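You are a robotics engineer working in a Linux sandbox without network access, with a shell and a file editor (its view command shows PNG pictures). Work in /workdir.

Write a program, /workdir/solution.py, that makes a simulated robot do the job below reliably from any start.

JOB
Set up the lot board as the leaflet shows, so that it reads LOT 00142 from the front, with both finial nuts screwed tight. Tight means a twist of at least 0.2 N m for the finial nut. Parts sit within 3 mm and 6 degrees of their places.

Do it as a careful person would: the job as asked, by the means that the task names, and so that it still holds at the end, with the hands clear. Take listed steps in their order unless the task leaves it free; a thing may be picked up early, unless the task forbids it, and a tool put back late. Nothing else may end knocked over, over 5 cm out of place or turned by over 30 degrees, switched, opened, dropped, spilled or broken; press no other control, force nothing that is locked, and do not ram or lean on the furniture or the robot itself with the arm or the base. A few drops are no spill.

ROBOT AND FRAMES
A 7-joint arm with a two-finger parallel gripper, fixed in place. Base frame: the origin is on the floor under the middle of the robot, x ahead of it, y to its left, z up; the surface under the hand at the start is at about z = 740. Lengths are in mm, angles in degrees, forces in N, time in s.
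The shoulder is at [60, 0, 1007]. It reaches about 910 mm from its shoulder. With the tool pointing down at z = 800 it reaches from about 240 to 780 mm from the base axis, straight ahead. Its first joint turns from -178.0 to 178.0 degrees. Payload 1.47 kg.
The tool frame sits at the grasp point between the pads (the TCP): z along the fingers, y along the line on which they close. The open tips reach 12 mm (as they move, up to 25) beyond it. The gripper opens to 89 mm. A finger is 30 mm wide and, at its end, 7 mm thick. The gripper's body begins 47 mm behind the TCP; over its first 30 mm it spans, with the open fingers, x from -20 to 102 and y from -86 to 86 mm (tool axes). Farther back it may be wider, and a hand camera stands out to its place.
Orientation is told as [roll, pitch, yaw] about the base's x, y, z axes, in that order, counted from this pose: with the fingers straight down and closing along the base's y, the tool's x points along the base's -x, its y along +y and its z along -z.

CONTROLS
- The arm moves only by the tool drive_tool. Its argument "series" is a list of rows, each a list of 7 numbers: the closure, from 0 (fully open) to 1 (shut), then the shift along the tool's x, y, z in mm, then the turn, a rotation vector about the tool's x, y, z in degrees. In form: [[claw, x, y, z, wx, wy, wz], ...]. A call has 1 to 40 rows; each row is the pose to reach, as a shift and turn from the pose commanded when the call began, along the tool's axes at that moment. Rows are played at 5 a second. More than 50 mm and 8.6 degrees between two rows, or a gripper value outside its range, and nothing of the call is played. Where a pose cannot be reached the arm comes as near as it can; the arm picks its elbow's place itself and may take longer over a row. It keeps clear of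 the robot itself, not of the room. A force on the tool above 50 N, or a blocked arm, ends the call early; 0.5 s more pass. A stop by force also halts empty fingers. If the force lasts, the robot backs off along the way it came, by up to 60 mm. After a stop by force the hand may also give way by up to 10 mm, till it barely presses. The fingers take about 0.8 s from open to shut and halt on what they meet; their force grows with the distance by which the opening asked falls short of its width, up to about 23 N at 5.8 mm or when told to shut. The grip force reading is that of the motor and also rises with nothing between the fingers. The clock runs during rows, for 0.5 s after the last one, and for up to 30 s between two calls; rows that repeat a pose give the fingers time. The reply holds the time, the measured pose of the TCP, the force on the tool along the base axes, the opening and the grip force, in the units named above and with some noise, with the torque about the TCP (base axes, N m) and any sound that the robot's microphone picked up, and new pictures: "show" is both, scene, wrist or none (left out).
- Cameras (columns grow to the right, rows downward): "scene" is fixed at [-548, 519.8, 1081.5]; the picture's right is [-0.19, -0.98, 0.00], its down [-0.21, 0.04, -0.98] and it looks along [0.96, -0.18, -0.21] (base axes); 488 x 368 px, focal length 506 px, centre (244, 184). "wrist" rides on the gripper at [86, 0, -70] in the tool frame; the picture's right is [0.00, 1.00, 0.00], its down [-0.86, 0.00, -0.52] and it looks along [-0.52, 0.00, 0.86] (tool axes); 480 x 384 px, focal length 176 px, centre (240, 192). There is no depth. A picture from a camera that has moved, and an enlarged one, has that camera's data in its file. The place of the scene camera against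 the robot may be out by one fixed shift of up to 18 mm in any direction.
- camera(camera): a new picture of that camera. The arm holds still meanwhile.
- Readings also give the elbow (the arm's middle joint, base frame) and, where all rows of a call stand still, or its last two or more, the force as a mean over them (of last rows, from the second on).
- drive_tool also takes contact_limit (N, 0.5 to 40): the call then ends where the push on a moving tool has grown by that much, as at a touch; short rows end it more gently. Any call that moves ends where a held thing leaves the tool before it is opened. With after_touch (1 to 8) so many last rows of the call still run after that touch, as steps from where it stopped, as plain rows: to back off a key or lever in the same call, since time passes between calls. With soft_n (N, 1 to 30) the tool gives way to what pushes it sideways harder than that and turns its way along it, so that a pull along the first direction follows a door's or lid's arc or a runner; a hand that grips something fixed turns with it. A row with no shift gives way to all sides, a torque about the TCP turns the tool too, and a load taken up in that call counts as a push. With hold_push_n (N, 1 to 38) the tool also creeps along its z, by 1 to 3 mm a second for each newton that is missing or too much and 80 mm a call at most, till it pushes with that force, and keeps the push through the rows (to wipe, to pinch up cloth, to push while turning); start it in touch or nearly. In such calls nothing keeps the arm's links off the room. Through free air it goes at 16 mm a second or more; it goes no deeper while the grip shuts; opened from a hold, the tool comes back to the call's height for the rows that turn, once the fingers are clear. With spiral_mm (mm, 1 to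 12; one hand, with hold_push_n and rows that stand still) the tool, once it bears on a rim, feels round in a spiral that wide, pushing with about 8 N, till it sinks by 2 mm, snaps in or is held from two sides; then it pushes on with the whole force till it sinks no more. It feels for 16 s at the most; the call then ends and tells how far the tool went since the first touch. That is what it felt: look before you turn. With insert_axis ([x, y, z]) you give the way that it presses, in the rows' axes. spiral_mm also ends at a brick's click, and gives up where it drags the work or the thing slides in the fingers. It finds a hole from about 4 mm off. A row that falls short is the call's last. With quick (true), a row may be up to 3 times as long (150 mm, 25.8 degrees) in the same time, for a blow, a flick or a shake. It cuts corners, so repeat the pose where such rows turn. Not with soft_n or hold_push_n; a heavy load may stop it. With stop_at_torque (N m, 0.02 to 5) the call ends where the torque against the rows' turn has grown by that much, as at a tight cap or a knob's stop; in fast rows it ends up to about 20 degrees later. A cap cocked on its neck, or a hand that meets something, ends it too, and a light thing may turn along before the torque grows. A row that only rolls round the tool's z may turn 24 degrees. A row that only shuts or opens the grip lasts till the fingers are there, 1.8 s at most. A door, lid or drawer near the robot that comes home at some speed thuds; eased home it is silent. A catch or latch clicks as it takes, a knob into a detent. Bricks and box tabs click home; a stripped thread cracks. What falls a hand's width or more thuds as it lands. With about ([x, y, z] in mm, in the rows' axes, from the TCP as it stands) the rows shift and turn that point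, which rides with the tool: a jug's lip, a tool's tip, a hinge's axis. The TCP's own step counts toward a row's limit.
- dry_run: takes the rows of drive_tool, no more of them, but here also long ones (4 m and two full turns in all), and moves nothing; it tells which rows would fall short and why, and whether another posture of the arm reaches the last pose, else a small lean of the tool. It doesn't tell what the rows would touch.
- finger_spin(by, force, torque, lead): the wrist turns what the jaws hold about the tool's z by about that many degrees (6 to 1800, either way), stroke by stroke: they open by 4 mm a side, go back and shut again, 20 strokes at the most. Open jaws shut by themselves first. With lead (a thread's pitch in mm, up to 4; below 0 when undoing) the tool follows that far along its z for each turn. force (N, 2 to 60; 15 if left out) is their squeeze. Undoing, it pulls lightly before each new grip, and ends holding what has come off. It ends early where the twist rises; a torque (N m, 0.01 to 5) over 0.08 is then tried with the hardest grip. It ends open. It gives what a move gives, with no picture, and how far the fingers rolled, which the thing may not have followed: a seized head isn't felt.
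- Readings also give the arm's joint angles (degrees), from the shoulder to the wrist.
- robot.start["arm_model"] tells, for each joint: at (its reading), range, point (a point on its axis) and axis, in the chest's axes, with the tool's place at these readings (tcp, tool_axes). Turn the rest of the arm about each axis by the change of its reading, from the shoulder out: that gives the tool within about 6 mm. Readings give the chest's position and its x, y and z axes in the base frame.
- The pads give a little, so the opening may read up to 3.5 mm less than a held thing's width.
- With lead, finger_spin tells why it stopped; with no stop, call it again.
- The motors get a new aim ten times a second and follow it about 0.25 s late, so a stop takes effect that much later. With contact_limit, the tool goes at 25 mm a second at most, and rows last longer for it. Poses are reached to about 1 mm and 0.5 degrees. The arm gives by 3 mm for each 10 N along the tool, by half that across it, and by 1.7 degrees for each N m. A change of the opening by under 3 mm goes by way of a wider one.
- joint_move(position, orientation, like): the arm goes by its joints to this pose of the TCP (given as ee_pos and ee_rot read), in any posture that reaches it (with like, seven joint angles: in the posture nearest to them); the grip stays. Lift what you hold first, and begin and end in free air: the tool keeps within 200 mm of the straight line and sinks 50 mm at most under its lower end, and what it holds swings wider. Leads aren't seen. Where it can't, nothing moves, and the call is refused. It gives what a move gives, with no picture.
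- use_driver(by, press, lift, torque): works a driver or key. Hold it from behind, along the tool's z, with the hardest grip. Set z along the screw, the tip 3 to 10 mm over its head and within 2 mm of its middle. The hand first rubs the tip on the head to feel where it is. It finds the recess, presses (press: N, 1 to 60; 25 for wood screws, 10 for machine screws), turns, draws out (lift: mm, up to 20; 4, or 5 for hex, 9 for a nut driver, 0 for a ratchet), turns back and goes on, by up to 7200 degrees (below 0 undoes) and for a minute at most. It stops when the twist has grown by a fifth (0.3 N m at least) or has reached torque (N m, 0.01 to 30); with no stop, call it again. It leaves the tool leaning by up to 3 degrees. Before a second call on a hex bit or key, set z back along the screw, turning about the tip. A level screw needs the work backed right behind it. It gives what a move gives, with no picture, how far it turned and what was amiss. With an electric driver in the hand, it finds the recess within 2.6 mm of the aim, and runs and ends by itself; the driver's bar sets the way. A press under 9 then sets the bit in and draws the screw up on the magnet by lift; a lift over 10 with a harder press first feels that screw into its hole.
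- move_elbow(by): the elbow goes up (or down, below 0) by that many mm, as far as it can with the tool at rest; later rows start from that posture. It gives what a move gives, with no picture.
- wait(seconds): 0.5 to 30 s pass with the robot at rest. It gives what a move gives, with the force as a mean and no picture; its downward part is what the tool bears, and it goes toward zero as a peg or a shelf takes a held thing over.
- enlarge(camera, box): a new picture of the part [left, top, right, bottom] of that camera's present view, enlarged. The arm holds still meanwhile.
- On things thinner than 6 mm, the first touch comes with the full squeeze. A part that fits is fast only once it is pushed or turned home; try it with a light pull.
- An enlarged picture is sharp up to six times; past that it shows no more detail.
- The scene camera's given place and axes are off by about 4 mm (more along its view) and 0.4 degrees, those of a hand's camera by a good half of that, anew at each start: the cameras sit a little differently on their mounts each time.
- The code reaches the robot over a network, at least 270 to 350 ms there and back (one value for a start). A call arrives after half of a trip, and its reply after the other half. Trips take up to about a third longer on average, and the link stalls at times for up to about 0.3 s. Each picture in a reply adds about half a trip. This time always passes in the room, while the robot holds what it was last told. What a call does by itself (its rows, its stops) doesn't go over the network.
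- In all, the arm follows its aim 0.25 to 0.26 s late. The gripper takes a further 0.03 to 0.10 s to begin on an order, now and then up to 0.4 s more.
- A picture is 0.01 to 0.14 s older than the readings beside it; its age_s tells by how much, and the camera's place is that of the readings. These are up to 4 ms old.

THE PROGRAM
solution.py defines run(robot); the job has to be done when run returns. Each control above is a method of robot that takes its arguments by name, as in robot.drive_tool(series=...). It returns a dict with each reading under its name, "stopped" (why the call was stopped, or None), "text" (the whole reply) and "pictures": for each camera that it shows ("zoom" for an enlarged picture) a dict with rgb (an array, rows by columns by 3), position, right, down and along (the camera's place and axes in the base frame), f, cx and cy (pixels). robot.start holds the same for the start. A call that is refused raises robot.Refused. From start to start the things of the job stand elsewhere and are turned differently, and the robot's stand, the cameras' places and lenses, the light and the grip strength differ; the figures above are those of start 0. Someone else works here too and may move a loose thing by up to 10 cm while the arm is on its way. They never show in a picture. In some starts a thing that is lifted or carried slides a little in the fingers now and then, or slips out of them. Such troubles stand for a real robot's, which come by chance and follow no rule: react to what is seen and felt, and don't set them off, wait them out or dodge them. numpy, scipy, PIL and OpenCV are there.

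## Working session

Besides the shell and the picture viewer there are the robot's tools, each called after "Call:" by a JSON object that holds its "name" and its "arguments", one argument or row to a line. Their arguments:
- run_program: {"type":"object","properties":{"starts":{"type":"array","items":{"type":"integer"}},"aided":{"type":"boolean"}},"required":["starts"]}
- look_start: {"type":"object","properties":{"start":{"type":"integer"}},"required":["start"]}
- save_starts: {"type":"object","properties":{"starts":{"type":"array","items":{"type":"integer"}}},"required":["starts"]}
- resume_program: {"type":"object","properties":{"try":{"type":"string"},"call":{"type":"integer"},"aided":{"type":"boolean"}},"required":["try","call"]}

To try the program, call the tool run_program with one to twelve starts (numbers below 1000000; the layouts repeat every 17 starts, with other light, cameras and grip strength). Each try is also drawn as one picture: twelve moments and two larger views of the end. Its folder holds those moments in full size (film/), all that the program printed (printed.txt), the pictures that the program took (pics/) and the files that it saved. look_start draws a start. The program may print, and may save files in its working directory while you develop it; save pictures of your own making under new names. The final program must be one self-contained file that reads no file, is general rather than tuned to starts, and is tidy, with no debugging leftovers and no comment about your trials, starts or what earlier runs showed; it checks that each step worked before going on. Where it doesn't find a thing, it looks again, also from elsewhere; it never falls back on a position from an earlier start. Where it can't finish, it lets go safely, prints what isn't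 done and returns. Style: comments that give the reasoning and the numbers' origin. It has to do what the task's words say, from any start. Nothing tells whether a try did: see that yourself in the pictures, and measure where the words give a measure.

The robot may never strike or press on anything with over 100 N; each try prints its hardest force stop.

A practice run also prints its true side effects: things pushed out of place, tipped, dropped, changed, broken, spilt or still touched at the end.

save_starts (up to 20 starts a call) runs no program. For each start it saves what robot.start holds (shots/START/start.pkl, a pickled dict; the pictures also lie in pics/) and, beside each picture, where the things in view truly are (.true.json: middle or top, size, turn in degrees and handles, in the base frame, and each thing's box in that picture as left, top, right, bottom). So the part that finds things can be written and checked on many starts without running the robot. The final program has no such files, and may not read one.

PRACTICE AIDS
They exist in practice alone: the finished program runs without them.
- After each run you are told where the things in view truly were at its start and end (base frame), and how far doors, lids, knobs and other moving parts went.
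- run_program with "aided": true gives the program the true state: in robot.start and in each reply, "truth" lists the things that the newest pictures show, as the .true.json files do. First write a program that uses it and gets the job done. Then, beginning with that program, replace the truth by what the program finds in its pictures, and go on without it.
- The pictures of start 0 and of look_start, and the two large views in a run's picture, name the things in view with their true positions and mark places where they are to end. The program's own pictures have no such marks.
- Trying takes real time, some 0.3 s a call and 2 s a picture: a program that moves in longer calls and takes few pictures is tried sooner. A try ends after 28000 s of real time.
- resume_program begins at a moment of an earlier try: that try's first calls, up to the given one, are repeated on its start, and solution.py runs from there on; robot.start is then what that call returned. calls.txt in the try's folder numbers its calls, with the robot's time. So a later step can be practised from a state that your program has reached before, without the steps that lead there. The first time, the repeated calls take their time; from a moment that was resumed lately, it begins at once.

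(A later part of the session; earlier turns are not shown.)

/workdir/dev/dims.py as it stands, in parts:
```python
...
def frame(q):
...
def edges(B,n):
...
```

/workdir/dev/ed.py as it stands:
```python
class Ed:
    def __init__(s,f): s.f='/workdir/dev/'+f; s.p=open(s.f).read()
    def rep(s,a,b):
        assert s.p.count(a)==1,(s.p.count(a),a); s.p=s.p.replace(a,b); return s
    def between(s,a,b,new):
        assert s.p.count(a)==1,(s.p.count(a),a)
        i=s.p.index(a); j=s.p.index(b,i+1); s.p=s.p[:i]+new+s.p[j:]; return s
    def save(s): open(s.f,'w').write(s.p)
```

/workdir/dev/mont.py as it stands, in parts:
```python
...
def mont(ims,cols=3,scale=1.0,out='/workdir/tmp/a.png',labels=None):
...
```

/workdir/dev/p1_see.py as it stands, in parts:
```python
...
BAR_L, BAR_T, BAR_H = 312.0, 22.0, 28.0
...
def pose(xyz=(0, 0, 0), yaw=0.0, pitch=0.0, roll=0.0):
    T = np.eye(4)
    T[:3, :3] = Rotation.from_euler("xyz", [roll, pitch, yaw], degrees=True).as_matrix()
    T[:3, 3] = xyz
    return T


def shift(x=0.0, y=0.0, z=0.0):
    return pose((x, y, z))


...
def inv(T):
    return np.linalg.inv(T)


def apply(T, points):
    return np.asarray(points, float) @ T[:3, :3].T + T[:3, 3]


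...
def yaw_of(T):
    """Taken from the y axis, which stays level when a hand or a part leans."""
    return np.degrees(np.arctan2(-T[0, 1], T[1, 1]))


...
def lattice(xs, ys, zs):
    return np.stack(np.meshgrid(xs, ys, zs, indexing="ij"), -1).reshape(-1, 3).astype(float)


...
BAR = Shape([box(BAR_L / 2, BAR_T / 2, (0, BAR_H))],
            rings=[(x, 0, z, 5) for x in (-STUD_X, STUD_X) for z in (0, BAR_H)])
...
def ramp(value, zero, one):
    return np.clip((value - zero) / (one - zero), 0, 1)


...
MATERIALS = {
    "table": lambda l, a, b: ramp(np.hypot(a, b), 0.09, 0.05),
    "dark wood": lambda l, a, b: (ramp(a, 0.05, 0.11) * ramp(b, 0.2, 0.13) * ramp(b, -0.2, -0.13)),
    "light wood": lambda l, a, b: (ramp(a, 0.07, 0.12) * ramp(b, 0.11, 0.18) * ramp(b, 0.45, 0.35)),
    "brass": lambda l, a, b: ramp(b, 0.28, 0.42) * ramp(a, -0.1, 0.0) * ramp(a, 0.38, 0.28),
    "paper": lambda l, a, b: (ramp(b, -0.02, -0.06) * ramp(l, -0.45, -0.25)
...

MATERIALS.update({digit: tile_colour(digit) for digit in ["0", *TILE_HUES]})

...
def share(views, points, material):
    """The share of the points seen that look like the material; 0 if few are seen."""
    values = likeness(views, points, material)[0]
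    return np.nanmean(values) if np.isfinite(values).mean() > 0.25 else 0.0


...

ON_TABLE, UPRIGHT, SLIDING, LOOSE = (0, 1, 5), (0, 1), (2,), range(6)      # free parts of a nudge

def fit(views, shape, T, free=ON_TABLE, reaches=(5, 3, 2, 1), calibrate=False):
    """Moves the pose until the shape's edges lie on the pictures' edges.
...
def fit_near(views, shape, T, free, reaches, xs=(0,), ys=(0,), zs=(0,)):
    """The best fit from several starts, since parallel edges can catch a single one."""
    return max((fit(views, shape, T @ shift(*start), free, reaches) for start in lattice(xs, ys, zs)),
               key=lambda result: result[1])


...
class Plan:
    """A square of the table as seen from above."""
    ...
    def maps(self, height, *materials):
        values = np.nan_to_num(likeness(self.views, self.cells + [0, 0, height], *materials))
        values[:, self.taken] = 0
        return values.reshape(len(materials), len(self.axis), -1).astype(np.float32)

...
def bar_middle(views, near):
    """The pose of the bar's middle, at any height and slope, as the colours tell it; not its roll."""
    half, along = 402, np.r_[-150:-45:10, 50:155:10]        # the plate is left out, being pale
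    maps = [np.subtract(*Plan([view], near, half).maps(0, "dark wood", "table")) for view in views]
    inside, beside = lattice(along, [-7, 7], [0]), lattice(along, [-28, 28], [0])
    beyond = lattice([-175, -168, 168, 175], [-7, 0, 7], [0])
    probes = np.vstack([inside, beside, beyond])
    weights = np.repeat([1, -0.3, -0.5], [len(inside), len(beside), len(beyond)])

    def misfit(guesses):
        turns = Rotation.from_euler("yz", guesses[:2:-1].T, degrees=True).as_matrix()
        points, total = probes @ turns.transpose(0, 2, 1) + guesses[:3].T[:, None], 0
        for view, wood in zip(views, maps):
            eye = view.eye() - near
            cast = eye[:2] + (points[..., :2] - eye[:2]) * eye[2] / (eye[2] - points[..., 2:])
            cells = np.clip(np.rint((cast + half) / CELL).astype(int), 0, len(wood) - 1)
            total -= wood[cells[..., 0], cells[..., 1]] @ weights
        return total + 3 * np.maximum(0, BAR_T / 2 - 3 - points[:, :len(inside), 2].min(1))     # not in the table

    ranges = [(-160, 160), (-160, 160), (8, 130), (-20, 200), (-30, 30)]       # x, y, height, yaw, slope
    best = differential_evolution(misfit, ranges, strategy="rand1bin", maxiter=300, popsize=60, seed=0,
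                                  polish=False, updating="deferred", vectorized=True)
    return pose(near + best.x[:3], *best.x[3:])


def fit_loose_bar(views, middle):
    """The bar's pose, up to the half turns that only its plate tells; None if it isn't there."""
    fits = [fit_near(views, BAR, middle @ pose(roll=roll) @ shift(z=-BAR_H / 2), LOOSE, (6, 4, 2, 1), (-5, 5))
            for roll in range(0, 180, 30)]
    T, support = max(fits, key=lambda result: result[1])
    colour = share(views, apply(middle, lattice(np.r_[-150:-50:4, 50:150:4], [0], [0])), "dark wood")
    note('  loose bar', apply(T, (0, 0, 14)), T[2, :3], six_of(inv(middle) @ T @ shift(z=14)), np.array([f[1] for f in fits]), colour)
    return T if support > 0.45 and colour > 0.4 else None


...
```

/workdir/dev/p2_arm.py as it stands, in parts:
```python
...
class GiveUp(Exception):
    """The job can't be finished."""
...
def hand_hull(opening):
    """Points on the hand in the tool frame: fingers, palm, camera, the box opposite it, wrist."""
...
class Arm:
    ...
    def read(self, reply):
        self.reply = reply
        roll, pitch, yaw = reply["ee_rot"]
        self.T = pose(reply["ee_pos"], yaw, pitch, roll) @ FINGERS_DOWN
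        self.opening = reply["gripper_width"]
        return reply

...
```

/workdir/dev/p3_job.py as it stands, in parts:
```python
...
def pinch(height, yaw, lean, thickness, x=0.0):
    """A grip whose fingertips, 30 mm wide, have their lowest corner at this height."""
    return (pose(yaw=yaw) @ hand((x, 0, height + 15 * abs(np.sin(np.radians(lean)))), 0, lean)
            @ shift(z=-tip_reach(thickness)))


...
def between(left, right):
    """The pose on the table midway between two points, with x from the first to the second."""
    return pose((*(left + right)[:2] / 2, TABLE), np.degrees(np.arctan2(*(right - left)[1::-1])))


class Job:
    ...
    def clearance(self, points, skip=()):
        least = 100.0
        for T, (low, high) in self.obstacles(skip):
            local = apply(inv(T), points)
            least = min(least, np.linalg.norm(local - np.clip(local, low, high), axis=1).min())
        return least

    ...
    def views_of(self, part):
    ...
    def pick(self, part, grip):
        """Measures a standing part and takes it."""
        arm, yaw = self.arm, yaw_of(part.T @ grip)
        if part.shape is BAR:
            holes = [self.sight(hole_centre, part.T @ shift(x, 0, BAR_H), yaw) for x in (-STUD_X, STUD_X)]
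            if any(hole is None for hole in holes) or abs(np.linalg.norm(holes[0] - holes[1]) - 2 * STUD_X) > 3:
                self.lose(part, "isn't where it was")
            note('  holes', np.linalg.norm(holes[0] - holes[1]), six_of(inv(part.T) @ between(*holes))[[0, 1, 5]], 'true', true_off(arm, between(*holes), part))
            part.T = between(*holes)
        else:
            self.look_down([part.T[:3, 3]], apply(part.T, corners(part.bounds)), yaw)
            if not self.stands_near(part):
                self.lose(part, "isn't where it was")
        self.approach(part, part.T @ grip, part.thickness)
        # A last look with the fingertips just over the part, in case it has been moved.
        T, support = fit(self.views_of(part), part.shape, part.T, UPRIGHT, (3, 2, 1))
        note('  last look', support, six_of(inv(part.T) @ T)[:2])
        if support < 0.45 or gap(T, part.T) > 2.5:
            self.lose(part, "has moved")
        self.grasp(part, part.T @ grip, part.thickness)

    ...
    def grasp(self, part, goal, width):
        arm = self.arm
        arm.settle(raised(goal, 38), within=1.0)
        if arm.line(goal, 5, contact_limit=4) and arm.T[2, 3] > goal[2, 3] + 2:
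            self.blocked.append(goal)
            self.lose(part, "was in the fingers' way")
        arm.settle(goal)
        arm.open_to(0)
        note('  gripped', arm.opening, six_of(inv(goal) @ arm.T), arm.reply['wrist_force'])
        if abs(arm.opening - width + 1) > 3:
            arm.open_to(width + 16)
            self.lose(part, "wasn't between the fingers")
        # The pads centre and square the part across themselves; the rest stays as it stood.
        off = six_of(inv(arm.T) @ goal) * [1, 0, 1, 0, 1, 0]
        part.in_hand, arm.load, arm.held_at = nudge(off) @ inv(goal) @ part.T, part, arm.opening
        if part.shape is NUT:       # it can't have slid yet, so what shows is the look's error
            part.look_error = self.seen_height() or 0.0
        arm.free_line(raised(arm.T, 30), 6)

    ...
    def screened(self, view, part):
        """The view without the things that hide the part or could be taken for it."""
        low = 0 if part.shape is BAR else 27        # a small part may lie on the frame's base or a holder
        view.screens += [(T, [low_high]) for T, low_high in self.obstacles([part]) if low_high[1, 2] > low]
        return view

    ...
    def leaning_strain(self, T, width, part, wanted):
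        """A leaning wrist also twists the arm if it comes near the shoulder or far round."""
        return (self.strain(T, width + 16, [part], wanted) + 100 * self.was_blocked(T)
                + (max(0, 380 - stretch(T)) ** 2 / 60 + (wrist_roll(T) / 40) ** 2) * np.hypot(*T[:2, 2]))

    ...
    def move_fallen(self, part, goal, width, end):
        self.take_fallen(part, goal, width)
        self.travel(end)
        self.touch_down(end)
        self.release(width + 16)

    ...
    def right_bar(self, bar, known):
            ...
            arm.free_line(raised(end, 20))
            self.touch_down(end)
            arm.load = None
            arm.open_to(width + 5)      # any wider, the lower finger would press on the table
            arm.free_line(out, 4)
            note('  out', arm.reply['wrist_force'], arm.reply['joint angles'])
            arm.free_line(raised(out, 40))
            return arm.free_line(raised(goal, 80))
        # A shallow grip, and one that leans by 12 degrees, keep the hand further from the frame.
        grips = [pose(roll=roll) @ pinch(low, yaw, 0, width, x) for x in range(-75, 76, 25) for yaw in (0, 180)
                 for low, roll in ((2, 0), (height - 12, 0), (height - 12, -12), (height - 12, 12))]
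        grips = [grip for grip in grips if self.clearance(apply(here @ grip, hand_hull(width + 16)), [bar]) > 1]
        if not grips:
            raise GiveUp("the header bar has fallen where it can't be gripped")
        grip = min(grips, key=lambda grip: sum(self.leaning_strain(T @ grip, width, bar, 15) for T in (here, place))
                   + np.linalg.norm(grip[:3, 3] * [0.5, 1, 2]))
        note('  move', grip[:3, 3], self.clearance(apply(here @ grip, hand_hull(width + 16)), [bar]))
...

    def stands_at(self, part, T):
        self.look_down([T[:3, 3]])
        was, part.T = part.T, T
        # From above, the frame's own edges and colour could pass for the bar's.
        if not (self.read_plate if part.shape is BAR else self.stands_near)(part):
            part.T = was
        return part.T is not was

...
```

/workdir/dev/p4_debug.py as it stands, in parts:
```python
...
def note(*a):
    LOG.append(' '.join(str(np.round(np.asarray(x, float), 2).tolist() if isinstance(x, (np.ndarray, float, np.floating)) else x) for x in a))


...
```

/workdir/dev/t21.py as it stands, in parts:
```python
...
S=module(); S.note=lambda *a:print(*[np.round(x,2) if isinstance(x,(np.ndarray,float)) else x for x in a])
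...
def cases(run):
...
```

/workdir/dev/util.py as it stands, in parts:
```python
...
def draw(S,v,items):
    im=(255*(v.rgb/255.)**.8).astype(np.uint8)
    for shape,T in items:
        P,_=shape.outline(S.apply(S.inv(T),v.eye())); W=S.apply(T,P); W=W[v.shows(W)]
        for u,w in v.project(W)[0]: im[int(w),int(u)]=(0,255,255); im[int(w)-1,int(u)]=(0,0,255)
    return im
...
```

```bash
cd /workdir/dev && cat t20.py | head -30; cat > t23.py <<'E'
from t21 import *
ims=[]
for vs,near in cases('042_start72'):
    if len(vs)<3: continue
    m=S.bar_middle(vs[:3],near); print('middle',np.round(m[:3,3],1),round(S.yaw_of(m),1),m[2,0].round(2))
    T=S.fit_loose_bar(vs,m)
    tr=[x for v in vs for x in (v.e['truth'] or []) if 'header' in x['name']]
    print(tr[:1])
    ims+=[draw(S,v,[(S.BAR,m@S.shift(z=-14))]) for v in vs]
mont(ims[:6],3,1)
E
python3 t23.py
```

```text
import sys,glob,re,types,numpy as np,cv2
from util import *
def module():
    src=''.join(open('/workdir/dev/'+f).read() for f in ('p1_see.py','p2_arm.py','p3_job.py'))
    S=types.ModuleType('S'); S.note=lambda *a:None; exec(src,S.__dict__); return S
def plate_views(S,run):
    """the facing pictures of a run, with the bar's pose then"""
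    L=open(f'/workdir/runs/{run}/log.txt').read()
    m=re.findall(r'measure header bar (\[.*?\]).*\npaler (\S+) (\w+)',L)
    V=run_views(S,run); out=[]
    for p,pal,front in m:
        p=eval(p); T=S.pose(p[:3],p[3])
        c=[i for i,v in enumerate(V) if not v.e['load'] and abs(abs(S.apply(S.inv(T),v.eye())[1])-120)<15 and abs(S.apply(S.inv(T),v.eye())[0])<15 and abs(v.eye()[2]-1043)<6]
        g=[i for i in c if i+1 not in c]
        if g: out.append((V[g[min(len(out),len(g)-1)]],T,float(pal),front=='True'))
    return out
if __name__=='__main__':
    S=module(); ims=[]
    for d in sorted(glob.glob('/workdir/runs/039*')):
        for v,T,pal,front in plate_views(S,d.split('/')[-1])[:1]:
            if pal<.35: continue
            if not front: T=T@S.ABOUT_TURN
            c=v.camera(); pic=dict(rgb=v.rgb,position=c[:3,3],right=c[:3,0],down=c[:3,1],along=c[:3,2],f=v.f,cx=v.centre[0],cy=v.centre[1])
            ims.append(ortho(pic,S.apply(T,(0,-11,0)),T[:3,0],T[:3,2],(-50,50),(-2,30),8,5))
    mont(ims,2)
middle [399.4 170.1 755.1] 150.8 0.02
  loose bar [394.67 171.88 754.23] [-0.    0.02  1.  ] [ 5.05  0.74 -0.97  1.11  1.04  0.77] [0.75 0.4  0.5  0.44 0.42 0.33] 0.96
[{'name': 'header bar', 'centre': [395.0, 173.0, 754.0], 'size': [312.0, 22.0, 28.0], 'yaw': 152.0, 'tilt': 0, 'foot_top_z': [740.0, 768.0]}]
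middle [455.  228.5 803.7] 106.8 0.29
  loose bar [456.24 235.1  803.35] [ 0.29 -0.09  0.95] [ 5.56 -3.11 -2.1  -5.65  0.28 -0.24] [0.46 0.27 0.37 0.39 0.35 0.31] 0.38
[{'name': 'header bar', 'centre': [444.0, 234.0, 800.0], 'size': [312.0, 22.0, 28.0], 'yaw': -73.0, 'tilt': 44, 'foot_top_z': [740.0, 861.0]}]Traceback (most recent call last):
  File "/workdir/dev/t23.py", line 3, in <module>
    for vs,near in cases('042_start72'):
                   ~~~~~^^^^^^^^^^^^^^^
  File "/workdir/dev/t21.py", line 18, in cases
    yield vs[1:],p[0].mean(0)
                 ~^^^
IndexError: list index out of range
```

```bash
cd /workdir/dev && sed -i 's/        yield vs\[1:\],p\[0\].mean(0)/        if p: yield vs[1:],p[0].mean(0)/' t21.py && cat > t23.py <<'E'
from t21 import *
ims=[]
C=list(cases('042_start72'))
vs,near=C[1]
print(len(vs),near)
m=S.bar_middle(vs[:3],near)
T=S.fit_loose_bar(vs,m)
ims+=[draw(S,v,[(S.BAR,m@S.shift(z=-14))]) for v in vs]
mont(ims[:6],2,1.3)
E
python3 t23.py
```

```text
3 [482.36100525 134.18003128 740.        ]
  loose bar [456.24 235.1  803.35] [ 0.29 -0.09  0.95] [ 5.56 -3.11 -2.1  -5.65  0.28 -0.24] [0.46 0.27 0.37 0.39 0.35 0.31] 0.38
```

View /workdir/tmp/a.png

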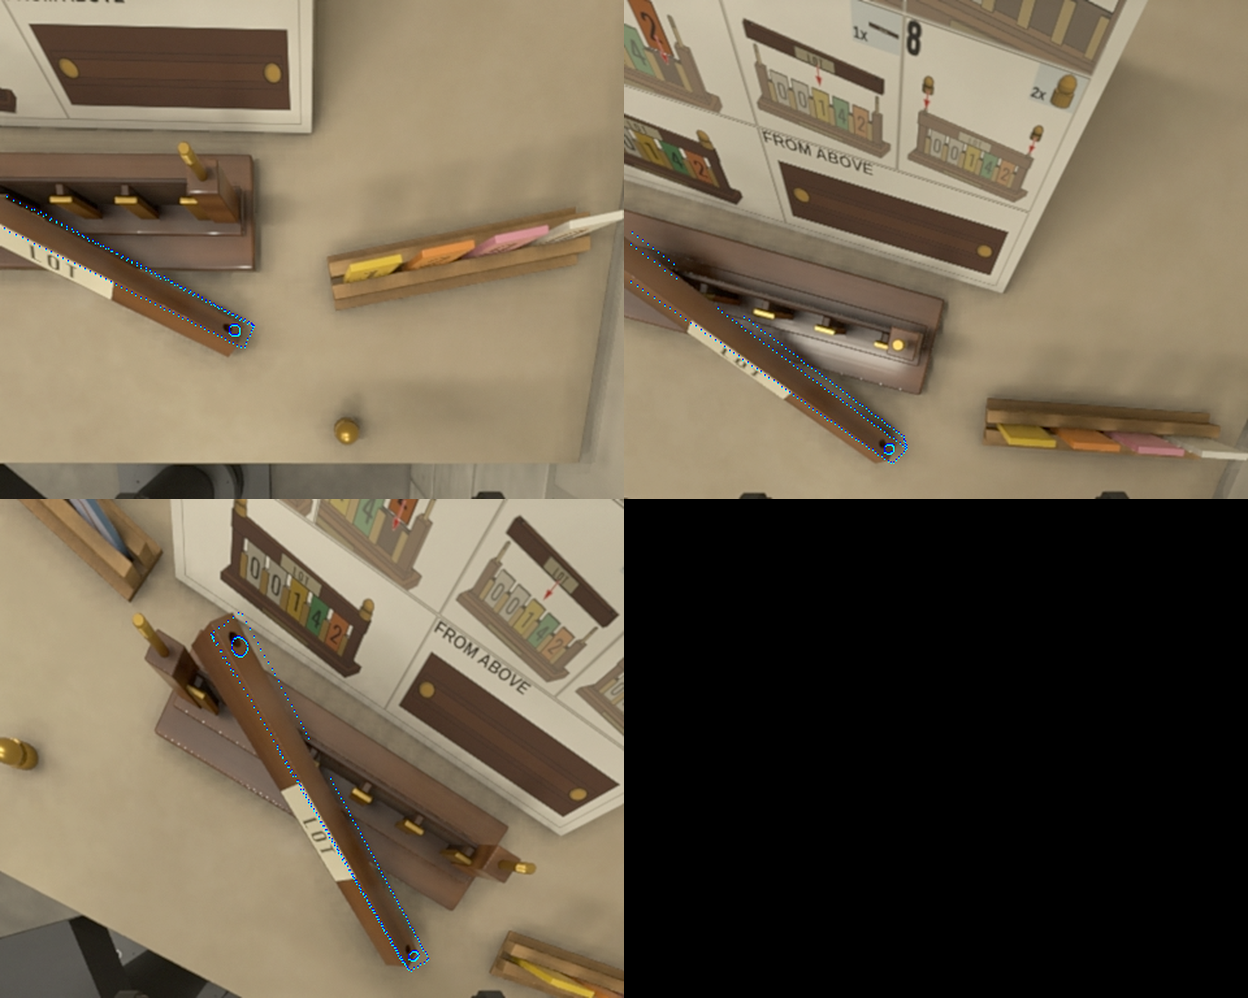

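```bash
cd /workdir/dev && python3 - <<'E'
import re
s=open('t21.py').read()
s=s.replace("        if p: yield vs[1:],p[0].mean(0)","        if p: yield vs[1:]+[j.screened(V[i],j.bar) for i in (r[3]+1,r[3]+2) if i<len(V)],p[0].mean(0)")
open('t21.py','w').write(s)
E
cat > t23.py <<'E'
from t21 import *
ims=[]
for run in ('042_start72','042_start74'):
  for vs,near in cases(run):
    m=S.bar_middle(vs[:3],near)
    tr=[x for v in vs for x in (v.e['truth'] or []) if 'header' in x['name']][0]
    print(run,len(vs),tr['centre'],tr['yaw'],tr['tilt'],'middle',m[:3,3].round(1))
    t=time.time()
    res=[]
    for roll in range(0,180,30):
        for x,y in [(-5,0),(5,0),(0,-8),(0,8),(0,0),(-5,-8),(5,8),(-5,8),(5,-8)]:
            T,s=S.fit(vs,S.BAR,m@S.shift(x,y)@S.pose(roll=roll)@S.shift(z=-14),S.LOOSE,(6,4,2,1))
            res.append((s,roll,x,y,S.apply(T,(0,0,14)).round(1),np.degrees(np.arccos(abs(T[2,2]))).round(),S.share(vs,S.apply(T,S.lattice(np.r_[-150:-50:4, 50:150:4], [0], [14])),'dark wood')))
    res.sort(key=lambda r:-r[0])
    for r in res[:6]: print('   ',round(r[0],2),*r[1:])
    print(round(time.time()-t,1))
E
python3 t23.py
```

```text
042_start72 5 [395.0, 173.0, 754.0] 152.0 0 middle [399.4 170.1 755.1]
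    0.72 0 0 0 [394.9 172.2 754.5] 0.0 0.9288092822829883
    0.72 30 5 8 [394.9 172.2 754.5] 0.0 0.9289743070900439
    0.72 0 5 0 [394.9 172.2 754.5] 0.0 0.9289192676047483
    0.72 30 0 8 [394.9 172.2 754.5] 0.0 0.928893735975027
    0.72 150 5 -8 [394.9 172.2 754.5] 0.0 0.9288031645913919
    0.71 150 0 -8 [394.9 172.2 754.5] 0.0 0.9288924627204735
7.9
042_start72 5 [444.0, 234.0, 800.0] -73.0 44 middle [455.  228.5 803.7]
    0.6 30 5 8 [443.7 233.2 800.4] 43.0 0.40855285812234665
    0.53 60 -5 8 [446.2 224.6 797.8] 44.0 0.3940865885392812
    0.53 30 -5 8 [446.1 224.6 797.5] 44.0 0.39089520628188257
    0.53 30 0 8 [446.1 224.6 797.6] 44.0 0.3902683997036595
    0.49 60 0 8 [446.4 225.3 798.7] 44.0 0.38219271183888054
    0.39 0 5 0 [455.8 235.6 803.5] 16.0 0.5624215768270292
8.0
042_start72 5 [444.0, 234.0, 800.0] -73.0 44 middle [453.7 232.5 805.9]
    0.63 30 0 8 [443.7 232.8 800. ] 43.0 0.37215421106339547
    0.63 30 5 8 [443.6 232.8 800. ] 43.0 0.3723362528375889
    0.62 60 5 8 [444.  232.3 800.7] 44.0 0.36468043244860476
    0.59 60 0 8 [443.6 233.  800.2] 43.0 0.37347788704199747
    0.56 30 -5 8 [446.2 224.4 797.7] 43.0 0.353454148001446
    0.49 60 -5 8 [446.1 224.7 798. ] 44.0 0.3514524500424925
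7.8
042_start72 5 [444.0, 234.0, 800.0] -73.0 44 middle [454.  230.4 801. ]
    0.58 30 5 8 [443.5 233.  799.8] 44.0 0.33937104242085886
    0.53 30 0 8 [445.9 224.8 797.4] 44.0 0.327712790014451
    0.52 30 -5 8 [446.  224.7 797.3] 44.0 0.3270950116870696
    0.42 90 5 8 [443.5 234.2 798.1] 71.0 0.37743155155657676
    0.42 30 5 0 [448.7 233.9 800.9] 31.0 0.5076577496559669
    0.39 120 5 8 [443.7 232.1 808. ] 41.0 0.2941831311074699
7.4
042_start74 5 [269.0, -286.0, 751.0] -97.0 90 middle [ 274.1 -290.6  753.5]
    0.88 120 5 8 [ 268.7 -286.4  750.9] 89.0 0.912139680457612
    0.88 90 5 0 [ 268.7 -286.4  751. ] 89.0 0.9120993265459935
    0.88 120 0 8 [ 268.7 -286.4  751. ] 89.0 0.9123626031999786
    0.88 90 0 0 [ 268.7 -286.4  751. ] 89.0 0.9120083264162143
    0.69 60 0 0 [ 269.5 -286.5  750.7] 86.0 0.8905915467540423
    0.58 60 5 0 [ 271.  -286.8  749.6] 79.0 0.8383690380503735
7.7
042_start74 5 [308.0, -456.0, 751.0] 90.0 90 middle [ 301.8 -455.5  754.7]
    0.82 120 0 0 [ 308.4 -457.3  750.5] 88.0 0.5442949154619128
    0.82 90 -5 -8 [ 308.4 -457.3  750.5] 88.0 0.5443411021325737
    0.81 90 0 -8 [ 308.4 -457.3  750.5] 88.0 0.5443325698683039
    0.81 120 -5 0 [ 308.4 -457.3  750.5] 88.0 0.5446299755945802
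    0.54 60 0 -8 [ 310.3 -457.4  752.4] 72.0 0.5669783822000026
    0.53 60 -5 -8 [ 310.3 -457.4  752.4] 72.0 0.5670037865787745
8.1
042_start74 5 [282.0, -457.0, 754.0] 90.0 0 middle [ 286.2 -460.3  761.3]
    0.62 0 0 8 [ 281.4 -458.5  754. ] 0.0 0.8120693719685077
    0.56 30 5 8 [ 279.9 -457.3  753.5] 8.0 0.8452049520760775
    0.54 0 5 8 [ 281.1 -456.9  755.4] 1.0 0.8067165823280811
    0.52 90 5 0 [ 284.  -457.4  756.3] 87.0 0.7810144232893363
    0.52 90 0 0 [ 284.  -457.4  756.2] 87.0 0.7811284646317362
    0.5 90 0 8 [ 281.4 -457.8  754.3] 76.0 0.8130400944426657
8.0
042_start74 5 [393.0, -303.0, 754.0] 173.0 0 middle [ 397.8 -304.6  752.1]
    0.68 0 5 0 [ 392.3 -303.9  754.2] 1.0 0.8324384216765561
    0.67 150 0 -8 [ 392.3 -303.9  754.2] 1.0 0.8323936568026741
    0.67 0 0 0 [ 392.3 -303.9  754.2] 1.0 0.8324668646181622
    0.67 150 5 -8 [ 392.3 -303.9  754.2] 1.0 0.832452243876954
    0.62 0 -5 0 [ 401.8 -305.1  754.3] 1.0 0.8278779228553177
    0.62 150 -5 -8 [ 401.8 -305.1  754.3] 1.0 0.8277813832362493
7.6
042_start74 5 [305.0, -457.0, 754.0] 90.0 0 middle [ 302.4 -455.6  752.5]
    0.65 30 -5 0 [ 304.9 -457.9  753.7] 1.0 0.8406362991929055
    0.64 30 0 0 [ 304.9 -457.9  753.7] 1.0 0.8408269835561514
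    0.64 0 -5 0 [ 304.9 -458.   753.7] 1.0 0.8406364336460829
    0.64 0 0 -8 [ 304.9 -457.8  753.5] 2.0 0.8407489587068556
    0.64 0 0 0 [ 304.9 -458.   753.7] 1.0 0.8407544350475072
    0.59 0 5 0 [ 304.7 -448.8  754. ] 1.0 0.8614133695960043
8.7
042_start74 5 [250.0, -458.0, 754.0] 102.0 0 middle [ 251.3 -460.8  749.9]
    0.68 0 -5 0 [ 249.7 -459.2  753.4] 1.0 0.6750835215123371
    0.67 0 5 0 [ 249.7 -459.2  753.5] 1.0 0.6751392534375191
    0.67 0 0 0 [ 249.8 -459.3  753.4] 1.0 0.674794781588018
    0.53 30 0 8 [ 247.6 -459.6  752.6] 10.0 0.6997757531031966
    0.53 30 5 8 [ 247.6 -459.7  752.5] 10.0 0.7004986600652338
    0.47 30 -5 8 [ 248.2 -460.3  753.7] 10.0 0.6967863230537623
8.8
```

```bash
cd /workdir/dev && python3 - <<'E'
from ed import Ed
e=Ed('p1_see.py')
e.rep('''    maps = [np.subtract(*Plan([view], near, half).maps(0, "dark wood", "table")) for view in views]
''','''    maps = [np.subtract(*Plan([view], near, half).maps(0, "any wood", "table")) for view in views]
''')
e.rep('''MATERIALS.update({digit''','''MATERIALS["any wood"] = lambda *colour: np.minimum(MATERIALS["dark wood"](*colour) + MATERIALS["light wood"](*colour), 1)
MATERIALS.update({digit''')
e.rep('''    fits = [fit_near(views, BAR, middle @ pose(roll=roll) @ shift(z=-BAR_H / 2), LOOSE, (6, 4, 2, 1), (-5, 5))
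            for roll in range(0, 180, 30)]
''','''    fits = [fit(views, BAR, middle @ pose(start, roll=roll) @ shift(z=-BAR_H / 2), LOOSE, (6, 4, 2, 1))
            for start in lattice([-5, 5], [-8, 0, 8], [0]) for roll in range(0, 180, 30)]
''')
e.rep('''    colour = share(views, apply(middle, lattice(np.r_[-150:-50:4, 50:150:4], [0], [0])), "dark wood")
''','''    colour = share(views, apply(T, lattice(np.r_[-150:-50:4, 50:150:4], [0], [BAR_H / 2])), "any wood")
''')
e.rep("np.array([f[1] for f in fits]), colour)","np.sort([f[1] for f in fits])[-4:], colour)")
e.save()
E
cat > t23.py <<'E'
from t21 import *
for run in sys.argv[1:]:
 for d in sorted(glob.glob('/workdir/runs/'+run+'*')):
  for vs,near in cases(d.split('/')[-1]):
    m=S.bar_middle(vs[:3],near)
    tr=[x for v in vs for x in (v.e['truth'] or []) if 'header' in x['name']]
    if tr: tr=tr[0]; print(d[-11:],len(vs),tr['centre'],tr['yaw'],tr['tilt'],'middle',m[:3,3].round(1))
    S.fit_loose_bar(vs,m)
E
python3 t23.py 042_start72 042_start74 041 040
```

```text
042_start72 5 [395.0, 173.0, 754.0] 152.0 0 middle [400.2 169.3 757.3]
  loose bar [394.87 172.16 754.48] [0. 0. 1.] [ 5.94  0.1  -2.98  0.16  1.29  0.91] [0.64 0.72 0.72 0.72] 0.96
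042_start72 5 [444.0, 234.0, 800.0] -73.0 44 middle [437.8 226.3 801.8]
  loose bar [443.7  233.13 800.39] [0.27 0.63 0.73] [ 4.15 -7.64 -2.65 40.74 -0.67 -0.71] [0.53 0.55 0.61 0.61] 0.99
042_start72 5 [444.0, 234.0, 800.0] -73.0 44 middle [441.4 223.1 805.5]
  loose bar [443.64 232.76 800.05] [0.28 0.63 0.73] [ 6.3  -4.79 -8.12 41.07  3.91 -0.81] [0.55 0.56 0.63 0.63] 0.99
042_start72 5 [444.0, 234.0, 800.0] -73.0 44 middle [440.7 223.  805.8]
  loose bar [446.4  224.37 798.06] [0.28 0.64 0.71] [-3.02 -5.9  -7.08 42.06  4.62 -1.55] [0.46 0.5  0.5  0.51] 0.98
042_start74 5 [269.0, -286.0, 751.0] -97.0 90 middle [ 273.  -294.5  752.2]
  loose bar [ 268.7  -286.4   750.98] [-0.    1.   -0.02] [ 7.47  5.32 -1.38 90.96  1.19 -1.17] [0.51 0.58 0.88 0.89] 1.0
042_start74 5 [308.0, -456.0, 751.0] 90.0 90 middle [ 306.5 -460.   748.4]
  loose bar [ 308.38 -457.28  750.46] [0.   1.   0.03] [ 2.67 -1.89  2.01 88.06 -0.22 -0.17] [0.8  0.81 0.81 0.82] 1.0
042_start74 5 [282.0, -457.0, 754.0] 90.0 0 middle [ 279.5 -464.   753.1]
  loose bar [ 281.44 -466.55  753.88] [ 0. -0.  1.] [-2.58 -1.91  0.8  -0.17  1.43 -0.02] [0.62 0.62 0.64 0.64] 1.0
042_start74 5 [393.0, -303.0, 754.0] 173.0 0 middle [ 398.2 -304.4  757. ]
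  loose bar [ 392.28 -303.93  754.17] [-0.   -0.01  1.  ] [-6.07 -0.23 -2.54 -0.62  3.26 -0.42] [0.6  0.62 0.62 0.66] 0.94
042_start74 5 [305.0, -457.0, 754.0] 90.0 0 middle [ 304.4 -457.5  750.1]
  loose bar [ 304.87 -457.93  753.66] [-0.   -0.03  1.  ] [-0.37 -0.44  3.57 -1.44  0.59  0.64] [0.54 0.59 0.64 0.64] 1.0
042_start74 5 [250.0, -458.0, 754.0] 102.0 0 middle [ 250.3 -460.6  749.1]
  loose bar [ 249.74 -459.24  753.43] [0.   0.02 1.  ] [ 1.49  0.28  4.35  1.43  0.12 -0.01] [0.56 0.61 0.67 0.68] 0.98
041_start72 5 [366.0, 126.0, 754.0] 168.0 180 middle [369.2 121.9 757.9]
  loose bar [365.51 124.83 754.19] [-0.01 -0.01  1.  ] [-4.19  2.18 -3.69 -0.76  0.76 -1.33] [0.61 0.63 0.64 0.69] 0.96
041_start72 5 [410.0, 135.0, 754.0] -45.0 180 middle [409.9 133.4 754.3]
  loose bar [409.88 133.16 753.2 ] [0. 0. 1.] [-0.2   0.16 -1.08  0.12  1.   -0.58] [0.6  0.67 0.67 0.67] 0.93
041_start72 5 [418.0, 138.0, 754.0] -48.0 180 middle [420.3 131.2 751.1]
  loose bar [417.27 137.42 753.23] [0.   0.02 1.  ] [ 6.64 -1.97  2.02  1.01  0.96 -0.73] [0.59 0.6  0.66 0.7 ] 0.97
041_start72 5 [434.0, 153.0, 751.0] -48.0 90 middle [436.4 146.2 755.7]
  loose bar [433.54 152.1  750.96] [ 0.    1.   -0.01] [ 6.07 -1.83 -5.06 90.42  1.67 -2.18] [0.89 0.89 0.89 0.91] 1.0
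041_start72 5 [411.0, 132.0, 751.0] 135.0 90 middle [414.8 125.1 750. ]
  loose bar [411.06 131.5  750.5 ] [ 0.    1.   -0.01] [ 7.09 -2.05  0.47 90.3  -0.98 -0.94] [0.88 0.88 0.88 0.91] 0.98
041_start72 5 [411.0, 133.0, 751.0] -45.0 90 middle [409.7 138.8 750.4]
  loose bar [411.07 132.22 750.62] [ 0.    1.   -0.01] [-5.51  3.81  0.19 90.78 -0.97 -0.71] [0.92 0.92 0.92 0.93] 1.0
041_start72 5 [412.0, 134.0, 751.0] 135.0 90 middle [407.7 140.6 753. ]
  loose bar [411.48 132.69 750.77] [ 0.    1.   -0.02] [-8.14  2.99 -2.44 91.01 -1.53  0.66] [0.83 0.84 0.84 0.84] 0.98
041_start72 5 [412.0, 132.0, 751.0] -45.0 90 middle [408.8 136.9 758.2]
  loose bar [411.62 131.2  750.7 ] [ 0.    1.   -0.01] [-5.86  2.19 -7.5  90.4  -1.68 -0.68] [0.92 0.93 0.93 0.93] 1.0
041_start72 5 [410.0, 134.0, 751.0] 135.0 90 middle [409.6 138.8 750.7]
  loose bar [410.45 133.18 750.72] [ 0.    1.   -0.01] [-4.53  3.42  0.08 90.71 -0.29 -0.8 ] [0.9  0.9  0.9  0.91] 0.99
041_start72 5 [411.0, 133.0, 751.0] -45.0 90 middle [407.7 137.5 749.6]
  loose bar [410.93 131.93 750.77] [ 0.    1.   -0.02] [-6.22  1.82  1.16 91.31 -1.47 -1.15] [0.9  0.9  0.9  0.91] 1.0
041_start72 5 [412.0, 134.0, 751.0] 135.0 90 middle [409.3 138.5 749.8]
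  loose bar [411.43 132.61 750.82] [ 0.    1.   -0.02] [-5.64  2.7   0.95 90.94 -0.72  0.3 ] [0.88 0.88 0.88 0.88] 0.98
041_start72 5 [411.0, 134.0, 751.0] -45.0 90 middle [410.6 137.8 760.3]
  loose bar [410.82 132.89 750.88] [ 0.    1.   -0.01] [-3.7   3.41 -9.37 90.51 -0.53 -1.22] [0.92 0.92 0.92 0.92] 1.0
041_start72 5 [411.0, 133.0, 751.0] 135.0 90 middle [405.8 136.8 751.8]
  loose bar [411.05 131.85 750.94] [ 0.    1.   -0.02] [-7.18 -0.25 -1.02 91.06 -1.    1.45] [0.86 0.86 0.87 0.87] 0.98
041_start72 5 [411.0, 133.0, 751.0] -45.0 90 middle [411.7 135.9 757. ]
  loose bar [410.92 132.26 750.94] [ 0.    1.   -0.01] [-2.29  3.15 -5.97 90.7   1.48 -3.17] [0.89 0.89 0.9  0.9 ] 1.0
041_start74 5 [256.0, -285.0, 751.0] -97.0 90 middle [ 259.  -290.8  749. ]
  loose bar [ 255.66 -285.03  752.4 ] [ 0.    1.   -0.02] [ 5.29  3.96  3.39 90.95 -0.42  0.02] [0.52 0.63 0.64 0.64] 1.0
041_start74 5 [298.0, -307.0, 751.0] 90.0 90 middle [ 299.9 -315.6  753.9]
  loose bar [ 297.54 -307.53  750.96] [0.   1.   0.01] [ 7.96  2.54 -3.04 89.6   1.8   0.46] [0.51 0.75 0.77 0.78] 1.0
041_start74 5 [298.0, -307.0, 751.0] -90.0 90 middle [ 296.8 -309.3  750.2]
  loose bar [ 297.53 -306.86  751.37] [-0.    1.    0.02] [ 2.42 -0.84  1.11 88.96 -1.42 -1.92] [0.55 0.71 0.72 0.72] 1.0
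041_start74 5 [298.0, -306.0, 751.0] 90.0 90 middle [ 299.4 -313.7  751.1]
  loose bar [ 297.73 -306.51  750.54] [0. 1. 0.] [ 7.09  1.89 -0.62 89.88  1.03  1.04] [0.49 0.5  0.84 0.84] 1.0
041_start74 5 [299.0, -305.0, 751.0] -90.0 90 middle [ 296.2 -311.   752.6]
  loose bar [ 298.63 -305.32  750.82] [ 0.  1. -0.] [ 5.71 -2.49 -1.65 90.03 -1.68 -0.03] [0.62 0.7  0.78 0.8 ] 1.0
041_start74 5 [298.0, -307.0, 751.0] 90.0 90 middle [ 299.5 -316.4  753.7]
  loose bar [ 298.04 -307.31  750.87] [0.   1.   0.01] [ 8.95  1.64 -2.97 89.37  1.42 -0.04] [0.49 0.73 0.74 0.74] 1.0
041_start74 5 [298.0, -307.0, 751.0] 90.0 90 middle [ 299.8 -313.   750.5]
  loose bar [ 298.18 -307.47  750.67] [0.   1.   0.01] [ 5.46  1.84  0.28 89.35  0.43  1.93] [0.54 0.79 0.83 0.83] 1.0
041_start74 5 [298.0, -306.0, 751.0] -90.0 90 middle [ 296.2 -312.4  751. ]
  loose bar [ 297.92 -306.15  751.32] [ 0.  1. -0.] [ 6.32 -1.55  0.44 90.05  0.29  1.99] [0.51 0.57 0.69 0.7 ] 1.0
041_start74 5 [298.0, -308.0, 751.0] 90.0 90 middle [ 296.1 -307.3  756.8]
  loose bar [ 297.27 -308.23  750.35] [ 0.    1.   -0.01] [-1.11 -1.14 -6.42 90.65 -0.42 -2.88] [0.81 0.81 0.82 0.83] 1.0
041_start74 5 [298.0, -306.0, 751.0] -90.0 90 middle [ 296.  -313.8  750.7]
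  loose bar [ 297.65 -306.62  751.37] [ 0.  1. -0.] [ 7.16 -1.61  0.65 90.1   0.31  0.26] [0.53 0.54 0.72 0.75] 1.0
041_start74 5 [298.0, -307.0, 751.0] 90.0 90 middle [ 296.6 -315.6  749. ]
  loose bar [ 298.14 -307.02  750.59] [0.   1.   0.01] [ 8.62 -1.4   1.56 89.48  0.92  0.37] [0.52 0.53 0.76 0.77] 1.0
041_start74 5 [299.0, -306.0, 751.0] -90.0 90 middle [ 295.5 -312.8  751.2]
  loose bar [ 298.77 -306.34  751.04] [ 0.  1. -0.] [ 6.45 -3.16 -0.11 90.2   0.49  0.75] [0.6  0.79 0.79 0.8 ] 1.0
041_start74 5 [298.0, -306.0, 751.0] 90.0 90 middle [ 297.5 -314.2  750.5]
  loose bar [ 297.94 -306.69  750.7 ] [0.   1.   0.01] [ 7.56 -0.31  0.19 89.63  0.22  0.6 ] [0.47 0.49 0.49 0.81] 1.0
041_start74 5 [298.0, -305.0, 751.0] -90.0 90 middle [ 297.3 -310.5  752.3]
  loose bar [ 297.89 -305.42  750.88] [-0.  1.  0.] [ 5.11 -0.39 -1.32 89.92  0.66  1.76] [0.51 0.58 0.6  0.77] 1.0
041_start74 5 [298.0, -307.0, 751.0] 90.0 90 middle [ 298.9 -312.7  754.9]
  loose bar [ 297.89 -307.58  750.86] [0.   1.   0.02] [ 5.22  1.01 -3.87 89.11 -1.78  1.37] [0.4  0.55 0.79 0.79] 1.0
041_start74 5 [298.0, -307.0, 751.0] -90.0 90 middle [ 298.4 -304.1  755.7]
  loose bar [ 297.76 -307.41  750.65] [ 0.  1. -0.] [-3.23  0.81 -5.1  90.06 -2.67 -1.03] [0.82 0.82 0.82 0.82] 1.0
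041_start74 5 [298.0, -307.0, 751.0] 90.0 90 middle [ 299.9 -314.1  750.2]
  loose bar [ 297.52 -307.89  750.96] [0.   1.   0.03] [ 6.09  2.53  0.79 88.49  0.68  1.59] [0.5  0.69 0.7  0.71] 1.0
041_start74 5 [298.0, -307.0, 751.0] -90.0 90 middle [ 297.1 -304.2  756.8]
  loose bar [ 297.44 -307.74  750.1 ] [0. 1. 0.] [-3.57 -0.28 -6.72 89.78 -1.63 -1.2 ] [0.84 0.85 0.86 0.86] 1.0
041_start75 5 [231.0, 428.0, 754.0] 127.0 180 middle [224.8 433.4 755.9]
  loose bar [229.92 428.35 752.91] [ 0.   -0.01  1.  ] [-7.23 -1.05 -2.72 -0.32  2.04 -0.41] [0.6  0.61 0.72 0.72] 1.0
  loose bar [148.94 341.64 753.76] [0.01 0.01 1.  ] [-5.7   0.21  5.48  0.35 -0.19 -0.28] [0.61 0.68 0.7  0.71] 1.0
041_start75 5 [165.0, 358.0, 751.0] 135.0 90 middle [165.9 362.5 760.7]
  loose bar [164.79 358.09 750.73] [ 0.  1. -0.] [ -1.53   3.83 -10.14  89.96  -3.46   4.18] [0.72 0.72 0.73 0.73] 0.89
041_start75 5 [149.0, 340.0, 751.0] 135.0 90 middle [148.5 342.7 760.2]
  loose bar [148.57 339.86 750.6 ] [0.   1.   0.01] [-1.41  1.9  -9.77 89.56 -2.21  4.66] [0.8 0.8 0.8 0.8] 0.99
041_start75 5 [167.0, 358.0, 754.0] 135.0 0 middle [163.8 359.2 757.3]
  loose bar [166.47 357.47 753.82] [ 0.   -0.01  1.  ] [-2.98 -0.71 -3.58 -0.39 -2.25 -0.38] [0.57 0.65 0.74 0.74] 1.0
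041_start75 5 [182.0, 370.0, 754.0] 109.0 0 middle [180.7 372.6 748.2]
  loose bar [181.76 369.9  753.88] [ 0. -0.  1.] [-2.85 -0.14  5.7  -0.09 -0.16  0.77] [0.55 0.61 0.61 0.64] 0.83
040_start72 3 [425.0, 223.0, 751.0] 134.0 90 middle [422.8 219.3 750.4]
  loose bar [425.02 222.48 751.81] [0.01 1.   0.04] [ 0.69 -3.79  1.41 87.79 -1.44 -0.06] [0.69 0.69 0.7  0.82] 1.0
040_start73 3 [544.0, 377.0, 754.0] -45.0 0 middle [547.2 375.1 756.1]
  loose bar [545.33 376.99 752.6 ] [ 0.01  0.01 -1.  ] [  2.51   0.02  -3.64 179.35   0.12  -3.08] [0.54 0.63 0.63 0.64] 0.96
040_start74 3 [256.0, -281.0, 751.0] -102.0 90 middle [ 258.4 -284.   759.8]
  loose bar [ 255.34 -281.88  750.41] [ 0.    1.   -0.06] [ 0.81  3.45 -9.52 93.07  2.24 -4.41] [0.78 0.78 0.79 0.8 ] 1.0
040_start75 3 [156.0, 351.0, 751.0] 134.0 90 middle [152.  355.7 750.2]
  loose bar [155.22 350.02 750.58] [-0.    1.   -0.01] [-6.27  1.66  0.39 90.3   0.36 -0.74] [0.81 0.93 0.95 0.95] 1.0
```

```bash
cd /workdir/dev && python3 - <<'E'
from ed import Ed
e=Ed('p1_see.py')
e.rep('''    T, support = max(fits, key=lambda result: result[1])
    colour = share(views, apply(T, lattice(np.r_[-150:-50''','''    # An end and the rim of its hole lie 9 mm apart, and either can catch the other's edge.
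    T, support = fit_near(views, BAR, max(fits, key=lambda result: result[1])[0], LOOSE, (3, 2, 1), (-9, 0, 9))
    colour = share(views, apply(T, lattice(np.r_[-150:-50''')
e.rep('''MATERIALS["any wood"] = lambda *colour: np.minimum(MATERIALS["dark wood"](*colour) + MATERIALS["light wood"](*colour), 1)
''','')
e.rep('''    "brass": lambda''','''    "any wood": lambda l, a, b: ramp(a, 0.05, 0.11) * ramp(b, -0.2, -0.13) * ramp(b, 0.45, 0.35),
    "brass": lambda''')
e.save()
e=Ed('p3_job.py')
e.rep('''        # A last look with the fingertips just over the part, in case it has been moved.
        T, support = fit(self.views_of(part), part.shape, part.T, UPRIGHT, (3, 2, 1))
''','''        # A last look with the fingertips just over the part, in case it has been moved.
        # The bar's ends don't show from there.
        T, support = fit(self.views_of(part), part.shape, part.T, ACROSS if part.shape is BAR else UPRIGHT, (3, 2, 1))
''')
e.rep("        if abs(arm.opening - width + 1) > 3:\n","        if not part.thickness - 4 < arm.opening < width + 2:\n")
e.between('''        # A shallow grip, and one that leans by 12 degrees''','''    def stands_at''','''        self.move_bar(bar, place)

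    def move_bar(self, bar, place):
        """Lays the bar down at a place. If it is rolled askew, the pads square it as they shut."""
        x, y, z = bar.T[:3, 0]
        level = pose(apply(bar.T, (0, 0, BAR_H / 2)), *np.degrees([np.arctan2(y, x), -np.arcsin(z)]))
        _, across, up = apply(inv(level) @ bar.T, BAR.hull).T
        here, width = level @ shift(z=up.min()), np.ptp(across)
        # The pads must reach 12 mm below the outermost edges. Such a shallow grip, and
        # one that leans by 12 degrees, keep the hand further from the frame.
        high = max(2, min(up[side * across > width / 2 - 6].max() for side in (-1, 1)) - up.min() - 12)
        grips = [pose(roll=roll) @ pinch(low, yaw, 0, width, x) for x in range(-75, 76, 25) for yaw in (0, 180)
                 for low, roll in ((2, 0), (high, 0), (high, -12), (high, 12))]
        grips = [grip for grip in grips if self.clearance(apply(here @ grip, hand_hull(width + 16)), [bar]) > 1]
        if not grips:
            raise GiveUp("the header bar has fallen where it can't be gripped")
        grip = min(grips, key=lambda grip: sum(self.leaning_strain(T @ grip, width, bar, 15) for T in (here, place))
                   + np.linalg.norm(grip[:3, 3] * [0.5, 1, 2]))
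        note('  move', grip[:3, 3], width, high, self.clearance(apply(here @ grip, hand_hull(width + 16)), [bar]))
        self.move_fallen(bar, here @ grip, width, place @ grip)

''')
e.save()
e=Ed('p1_see.py')
e.rep("ON_TABLE, UPRIGHT, SLIDING, LOOSE = (0, 1, 5), (0, 1), (2,), range(6)      # free parts of a nudge","ON_TABLE, UPRIGHT, ACROSS, SLIDING, LOOSE = (0, 1, 5), (0, 1), (1,), (2,), range(6)     # free parts of a nudge")
e.save()
E
cat ed.py; grep -n "def move_bar" -B22 -A24 p3_job.py; python3 t23.py 042_start72 042_start74
```

```text
class Ed:
    def __init__(s,f): s.f='/workdir/dev/'+f; s.p=open(s.f).read()
    def rep(s,a,b):
        assert s.p.count(a)==1,(s.p.count(a),a); s.p=s.p.replace(a,b); return s
    def between(s,a,b,new):
        assert s.p.count(a)==1,(s.p.count(a),a)
        i=s.p.index(a); j=s.p.index(b,i+1); s.p=s.p[:i]+new+s.p[j:]; return s
    def save(s): open(s.f,'w').write(s.p)
757-
758-        def easiest(place):
759-            return min((self.roll_strain(place, *way), way) for way in ways)
760-
761-        place = min(self.bar_places(), key=lambda place: easiest(place)[0])
762-        if easiest(place)[0] == np.inf:
763-            raise GiveUp("there is no room to stand the header bar up")
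764-        note('  right', turn, here[2, 3], easiest(here)[0], easiest(place)[0], tell(place))
765-        flat = abs(here[2, 3] - TABLE) < 0.1 and here[2, 2] > 0.9999
766-        if flat and ways[0][0] and easiest(here)[0] < easiest(place)[0] + 60:
767-            goal, end, out = (here @ T for T in rolling(*easiest(here)[1]))
768-            self.take_fallen(bar, goal, width)
769-            arm.free_line(raised(end, 20))
770-            self.touch_down(end)
771-            arm.load = None
772-            arm.open_to(width + 5)      # any wider, the lower finger would press on the table
773-            arm.free_line(out, 4)
774-            note('  out', arm.reply['wrist_force'], arm.reply['joint angles'])
775-            arm.free_line(raised(out, 40))
776-            return arm.free_line(raised(goal, 80))
777-        self.move_bar(bar, place)
778-
779:    def move_bar(self, bar, place):
780-        """Lays the bar down at a place. If it is rolled askew, the pads square it as they shut."""
781-        x, y, z = bar.T[:3, 0]
782-        level = pose(apply(bar.T, (0, 0, BAR_H / 2)), *np.degrees([np.arctan2(y, x), -np.arcsin(z)]))
783-        _, across, up = apply(inv(level) @ bar.T, BAR.hull).T
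784-        here, width = level @ shift(z=up.min()), np.ptp(across)
785-        # The pads must reach 12 mm below the outermost edges. Such a shallow grip, and
786-        # one that leans by 12 degrees, keep the hand further from the frame.
787-        high = max(2, min(up[side * across > width / 2 - 6].max() for side in (-1, 1)) - up.min() - 12)
788-        grips = [pose(roll=roll) @ pinch(low, yaw, 0, width, x) for x in range(-75, 76, 25) for yaw in (0, 180)
789-                 for low, roll in ((2, 0), (high, 0), (high, -12), (high, 12))]
790-        grips = [grip for grip in grips if self.clearance(apply(here @ grip, hand_hull(width + 16)), [bar]) > 1]
791-        if not grips:
792-            raise GiveUp("the header bar has fallen where it can't be gripped")
793-        grip = min(grips, key=lambda grip: sum(self.leaning_strain(T @ grip, width, bar, 15) for T in (here, place))
794-                   + np.linalg.norm(grip[:3, 3] * [0.5, 1, 2]))
795-        note('  move', grip[:3, 3], width, high, self.clearance(apply(here @ grip, hand_hull(width + 16)), [bar]))
796-        self.move_fallen(bar, here @ grip, width, place @ grip)
797-
798-    def stands_at(self, part, T):
799-        self.look_down([T[:3, 3]])
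800-        was, part.T = part.T, T
801-        # From above, the frame's own edges and colour could pass for the bar's.
802-        if not (self.read_plate if part.shape is BAR else self.stands_near)(part):
803-            part.T = was
042_start72 5 [395.0, 173.0, 754.0] 152.0 0 middle [400.2 169.2 757.3]
  loose bar [394.87 172.16 754.47] [0. 0. 1.] [ 6.08  0.03 -2.9   0.16  0.41  0.73] [0.64 0.71 0.71 0.72] 0.96
042_start72 5 [444.0, 234.0, 800.0] -73.0 44 middle [440.4 223.8 806.8]
  loose bar [443.68 233.16 800.41] [0.27 0.63 0.73] [ 5.61 -5.87 -8.59 40.89  2.29 -1.2 ] [0.54 0.54 0.57 0.59] 0.99
042_start72 5 [444.0, 234.0, 800.0] -73.0 44 middle [441.4 223.1 805.5]
  loose bar [443.65 232.77 800.03] [0.28 0.63 0.73] [ 6.3  -4.8  -8.15 41.01  3.91 -0.81] [0.55 0.56 0.63 0.63] 0.99
042_start72 5 [444.0, 234.0, 800.0] -73.0 44 middle [440.7 223.  805.8]
  loose bar [443.63 232.89 799.89] [0.28 0.64 0.71] [ 5.99 -5.61 -8.62 42.05  4.93 -1.56] [0.46 0.5  0.5  0.51] 1.0
042_start74 5 [269.0, -286.0, 751.0] -97.0 90 middle [ 273.2 -292.   748.9]
  loose bar [ 268.7  -286.39  750.96] [-0.    1.   -0.02] [ 5.    5.18  2.08 91.01 -0.11 -0.01] [0.5  0.57 0.88 0.88] 1.0
042_start74 5 [308.0, -456.0, 751.0] 90.0 90 middle [ 311.  -455.4  749.8]
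  loose bar [ 308.38 -457.27  750.46] [0.   1.   0.03] [-1.85  2.6   0.65 88.06 -0.13  0.74] [0.53 0.56 0.81 0.82] 1.0
042_start74 5 [282.0, -457.0, 754.0] 90.0 0 middle [ 280.6 -463.1  753.6]
  loose bar [ 281.44 -466.52  753.9 ] [ 0. -0.  1.] [-3.46 -0.82  0.27 -0.18 -0.6   0.18] [0.51 0.52 0.62 0.64] 1.0
042_start74 5 [393.0, -303.0, 754.0] 173.0 0 middle [ 398.5 -305.7  757.4]
  loose bar [ 392.29 -303.94  754.17] [-0.   -0.01  1.  ] [-6.54  1.05 -2.91 -0.62  3.05 -0.23] [0.51 0.56 0.62 0.67] 0.94
042_start74 5 [305.0, -457.0, 754.0] 90.0 0 middle [ 305.2 -460.6  752.7]
  loose bar [ 304.87 -457.95  753.67] [-0.   -0.03  1.  ] [ 2.7   0.31  0.92 -1.43  1.74  0.73] [0.6  0.6  0.64 0.64] 1.0
042_start74 5 [250.0, -458.0, 754.0] 102.0 0 middle [ 250.3 -460.6  749.1]
  loose bar [ 249.75 -459.27  753.43] [0.   0.02 1.  ] [ 1.45  0.28  4.35  1.41  0.1  -0.01] [0.56 0.61 0.67 0.68] 0.98
```

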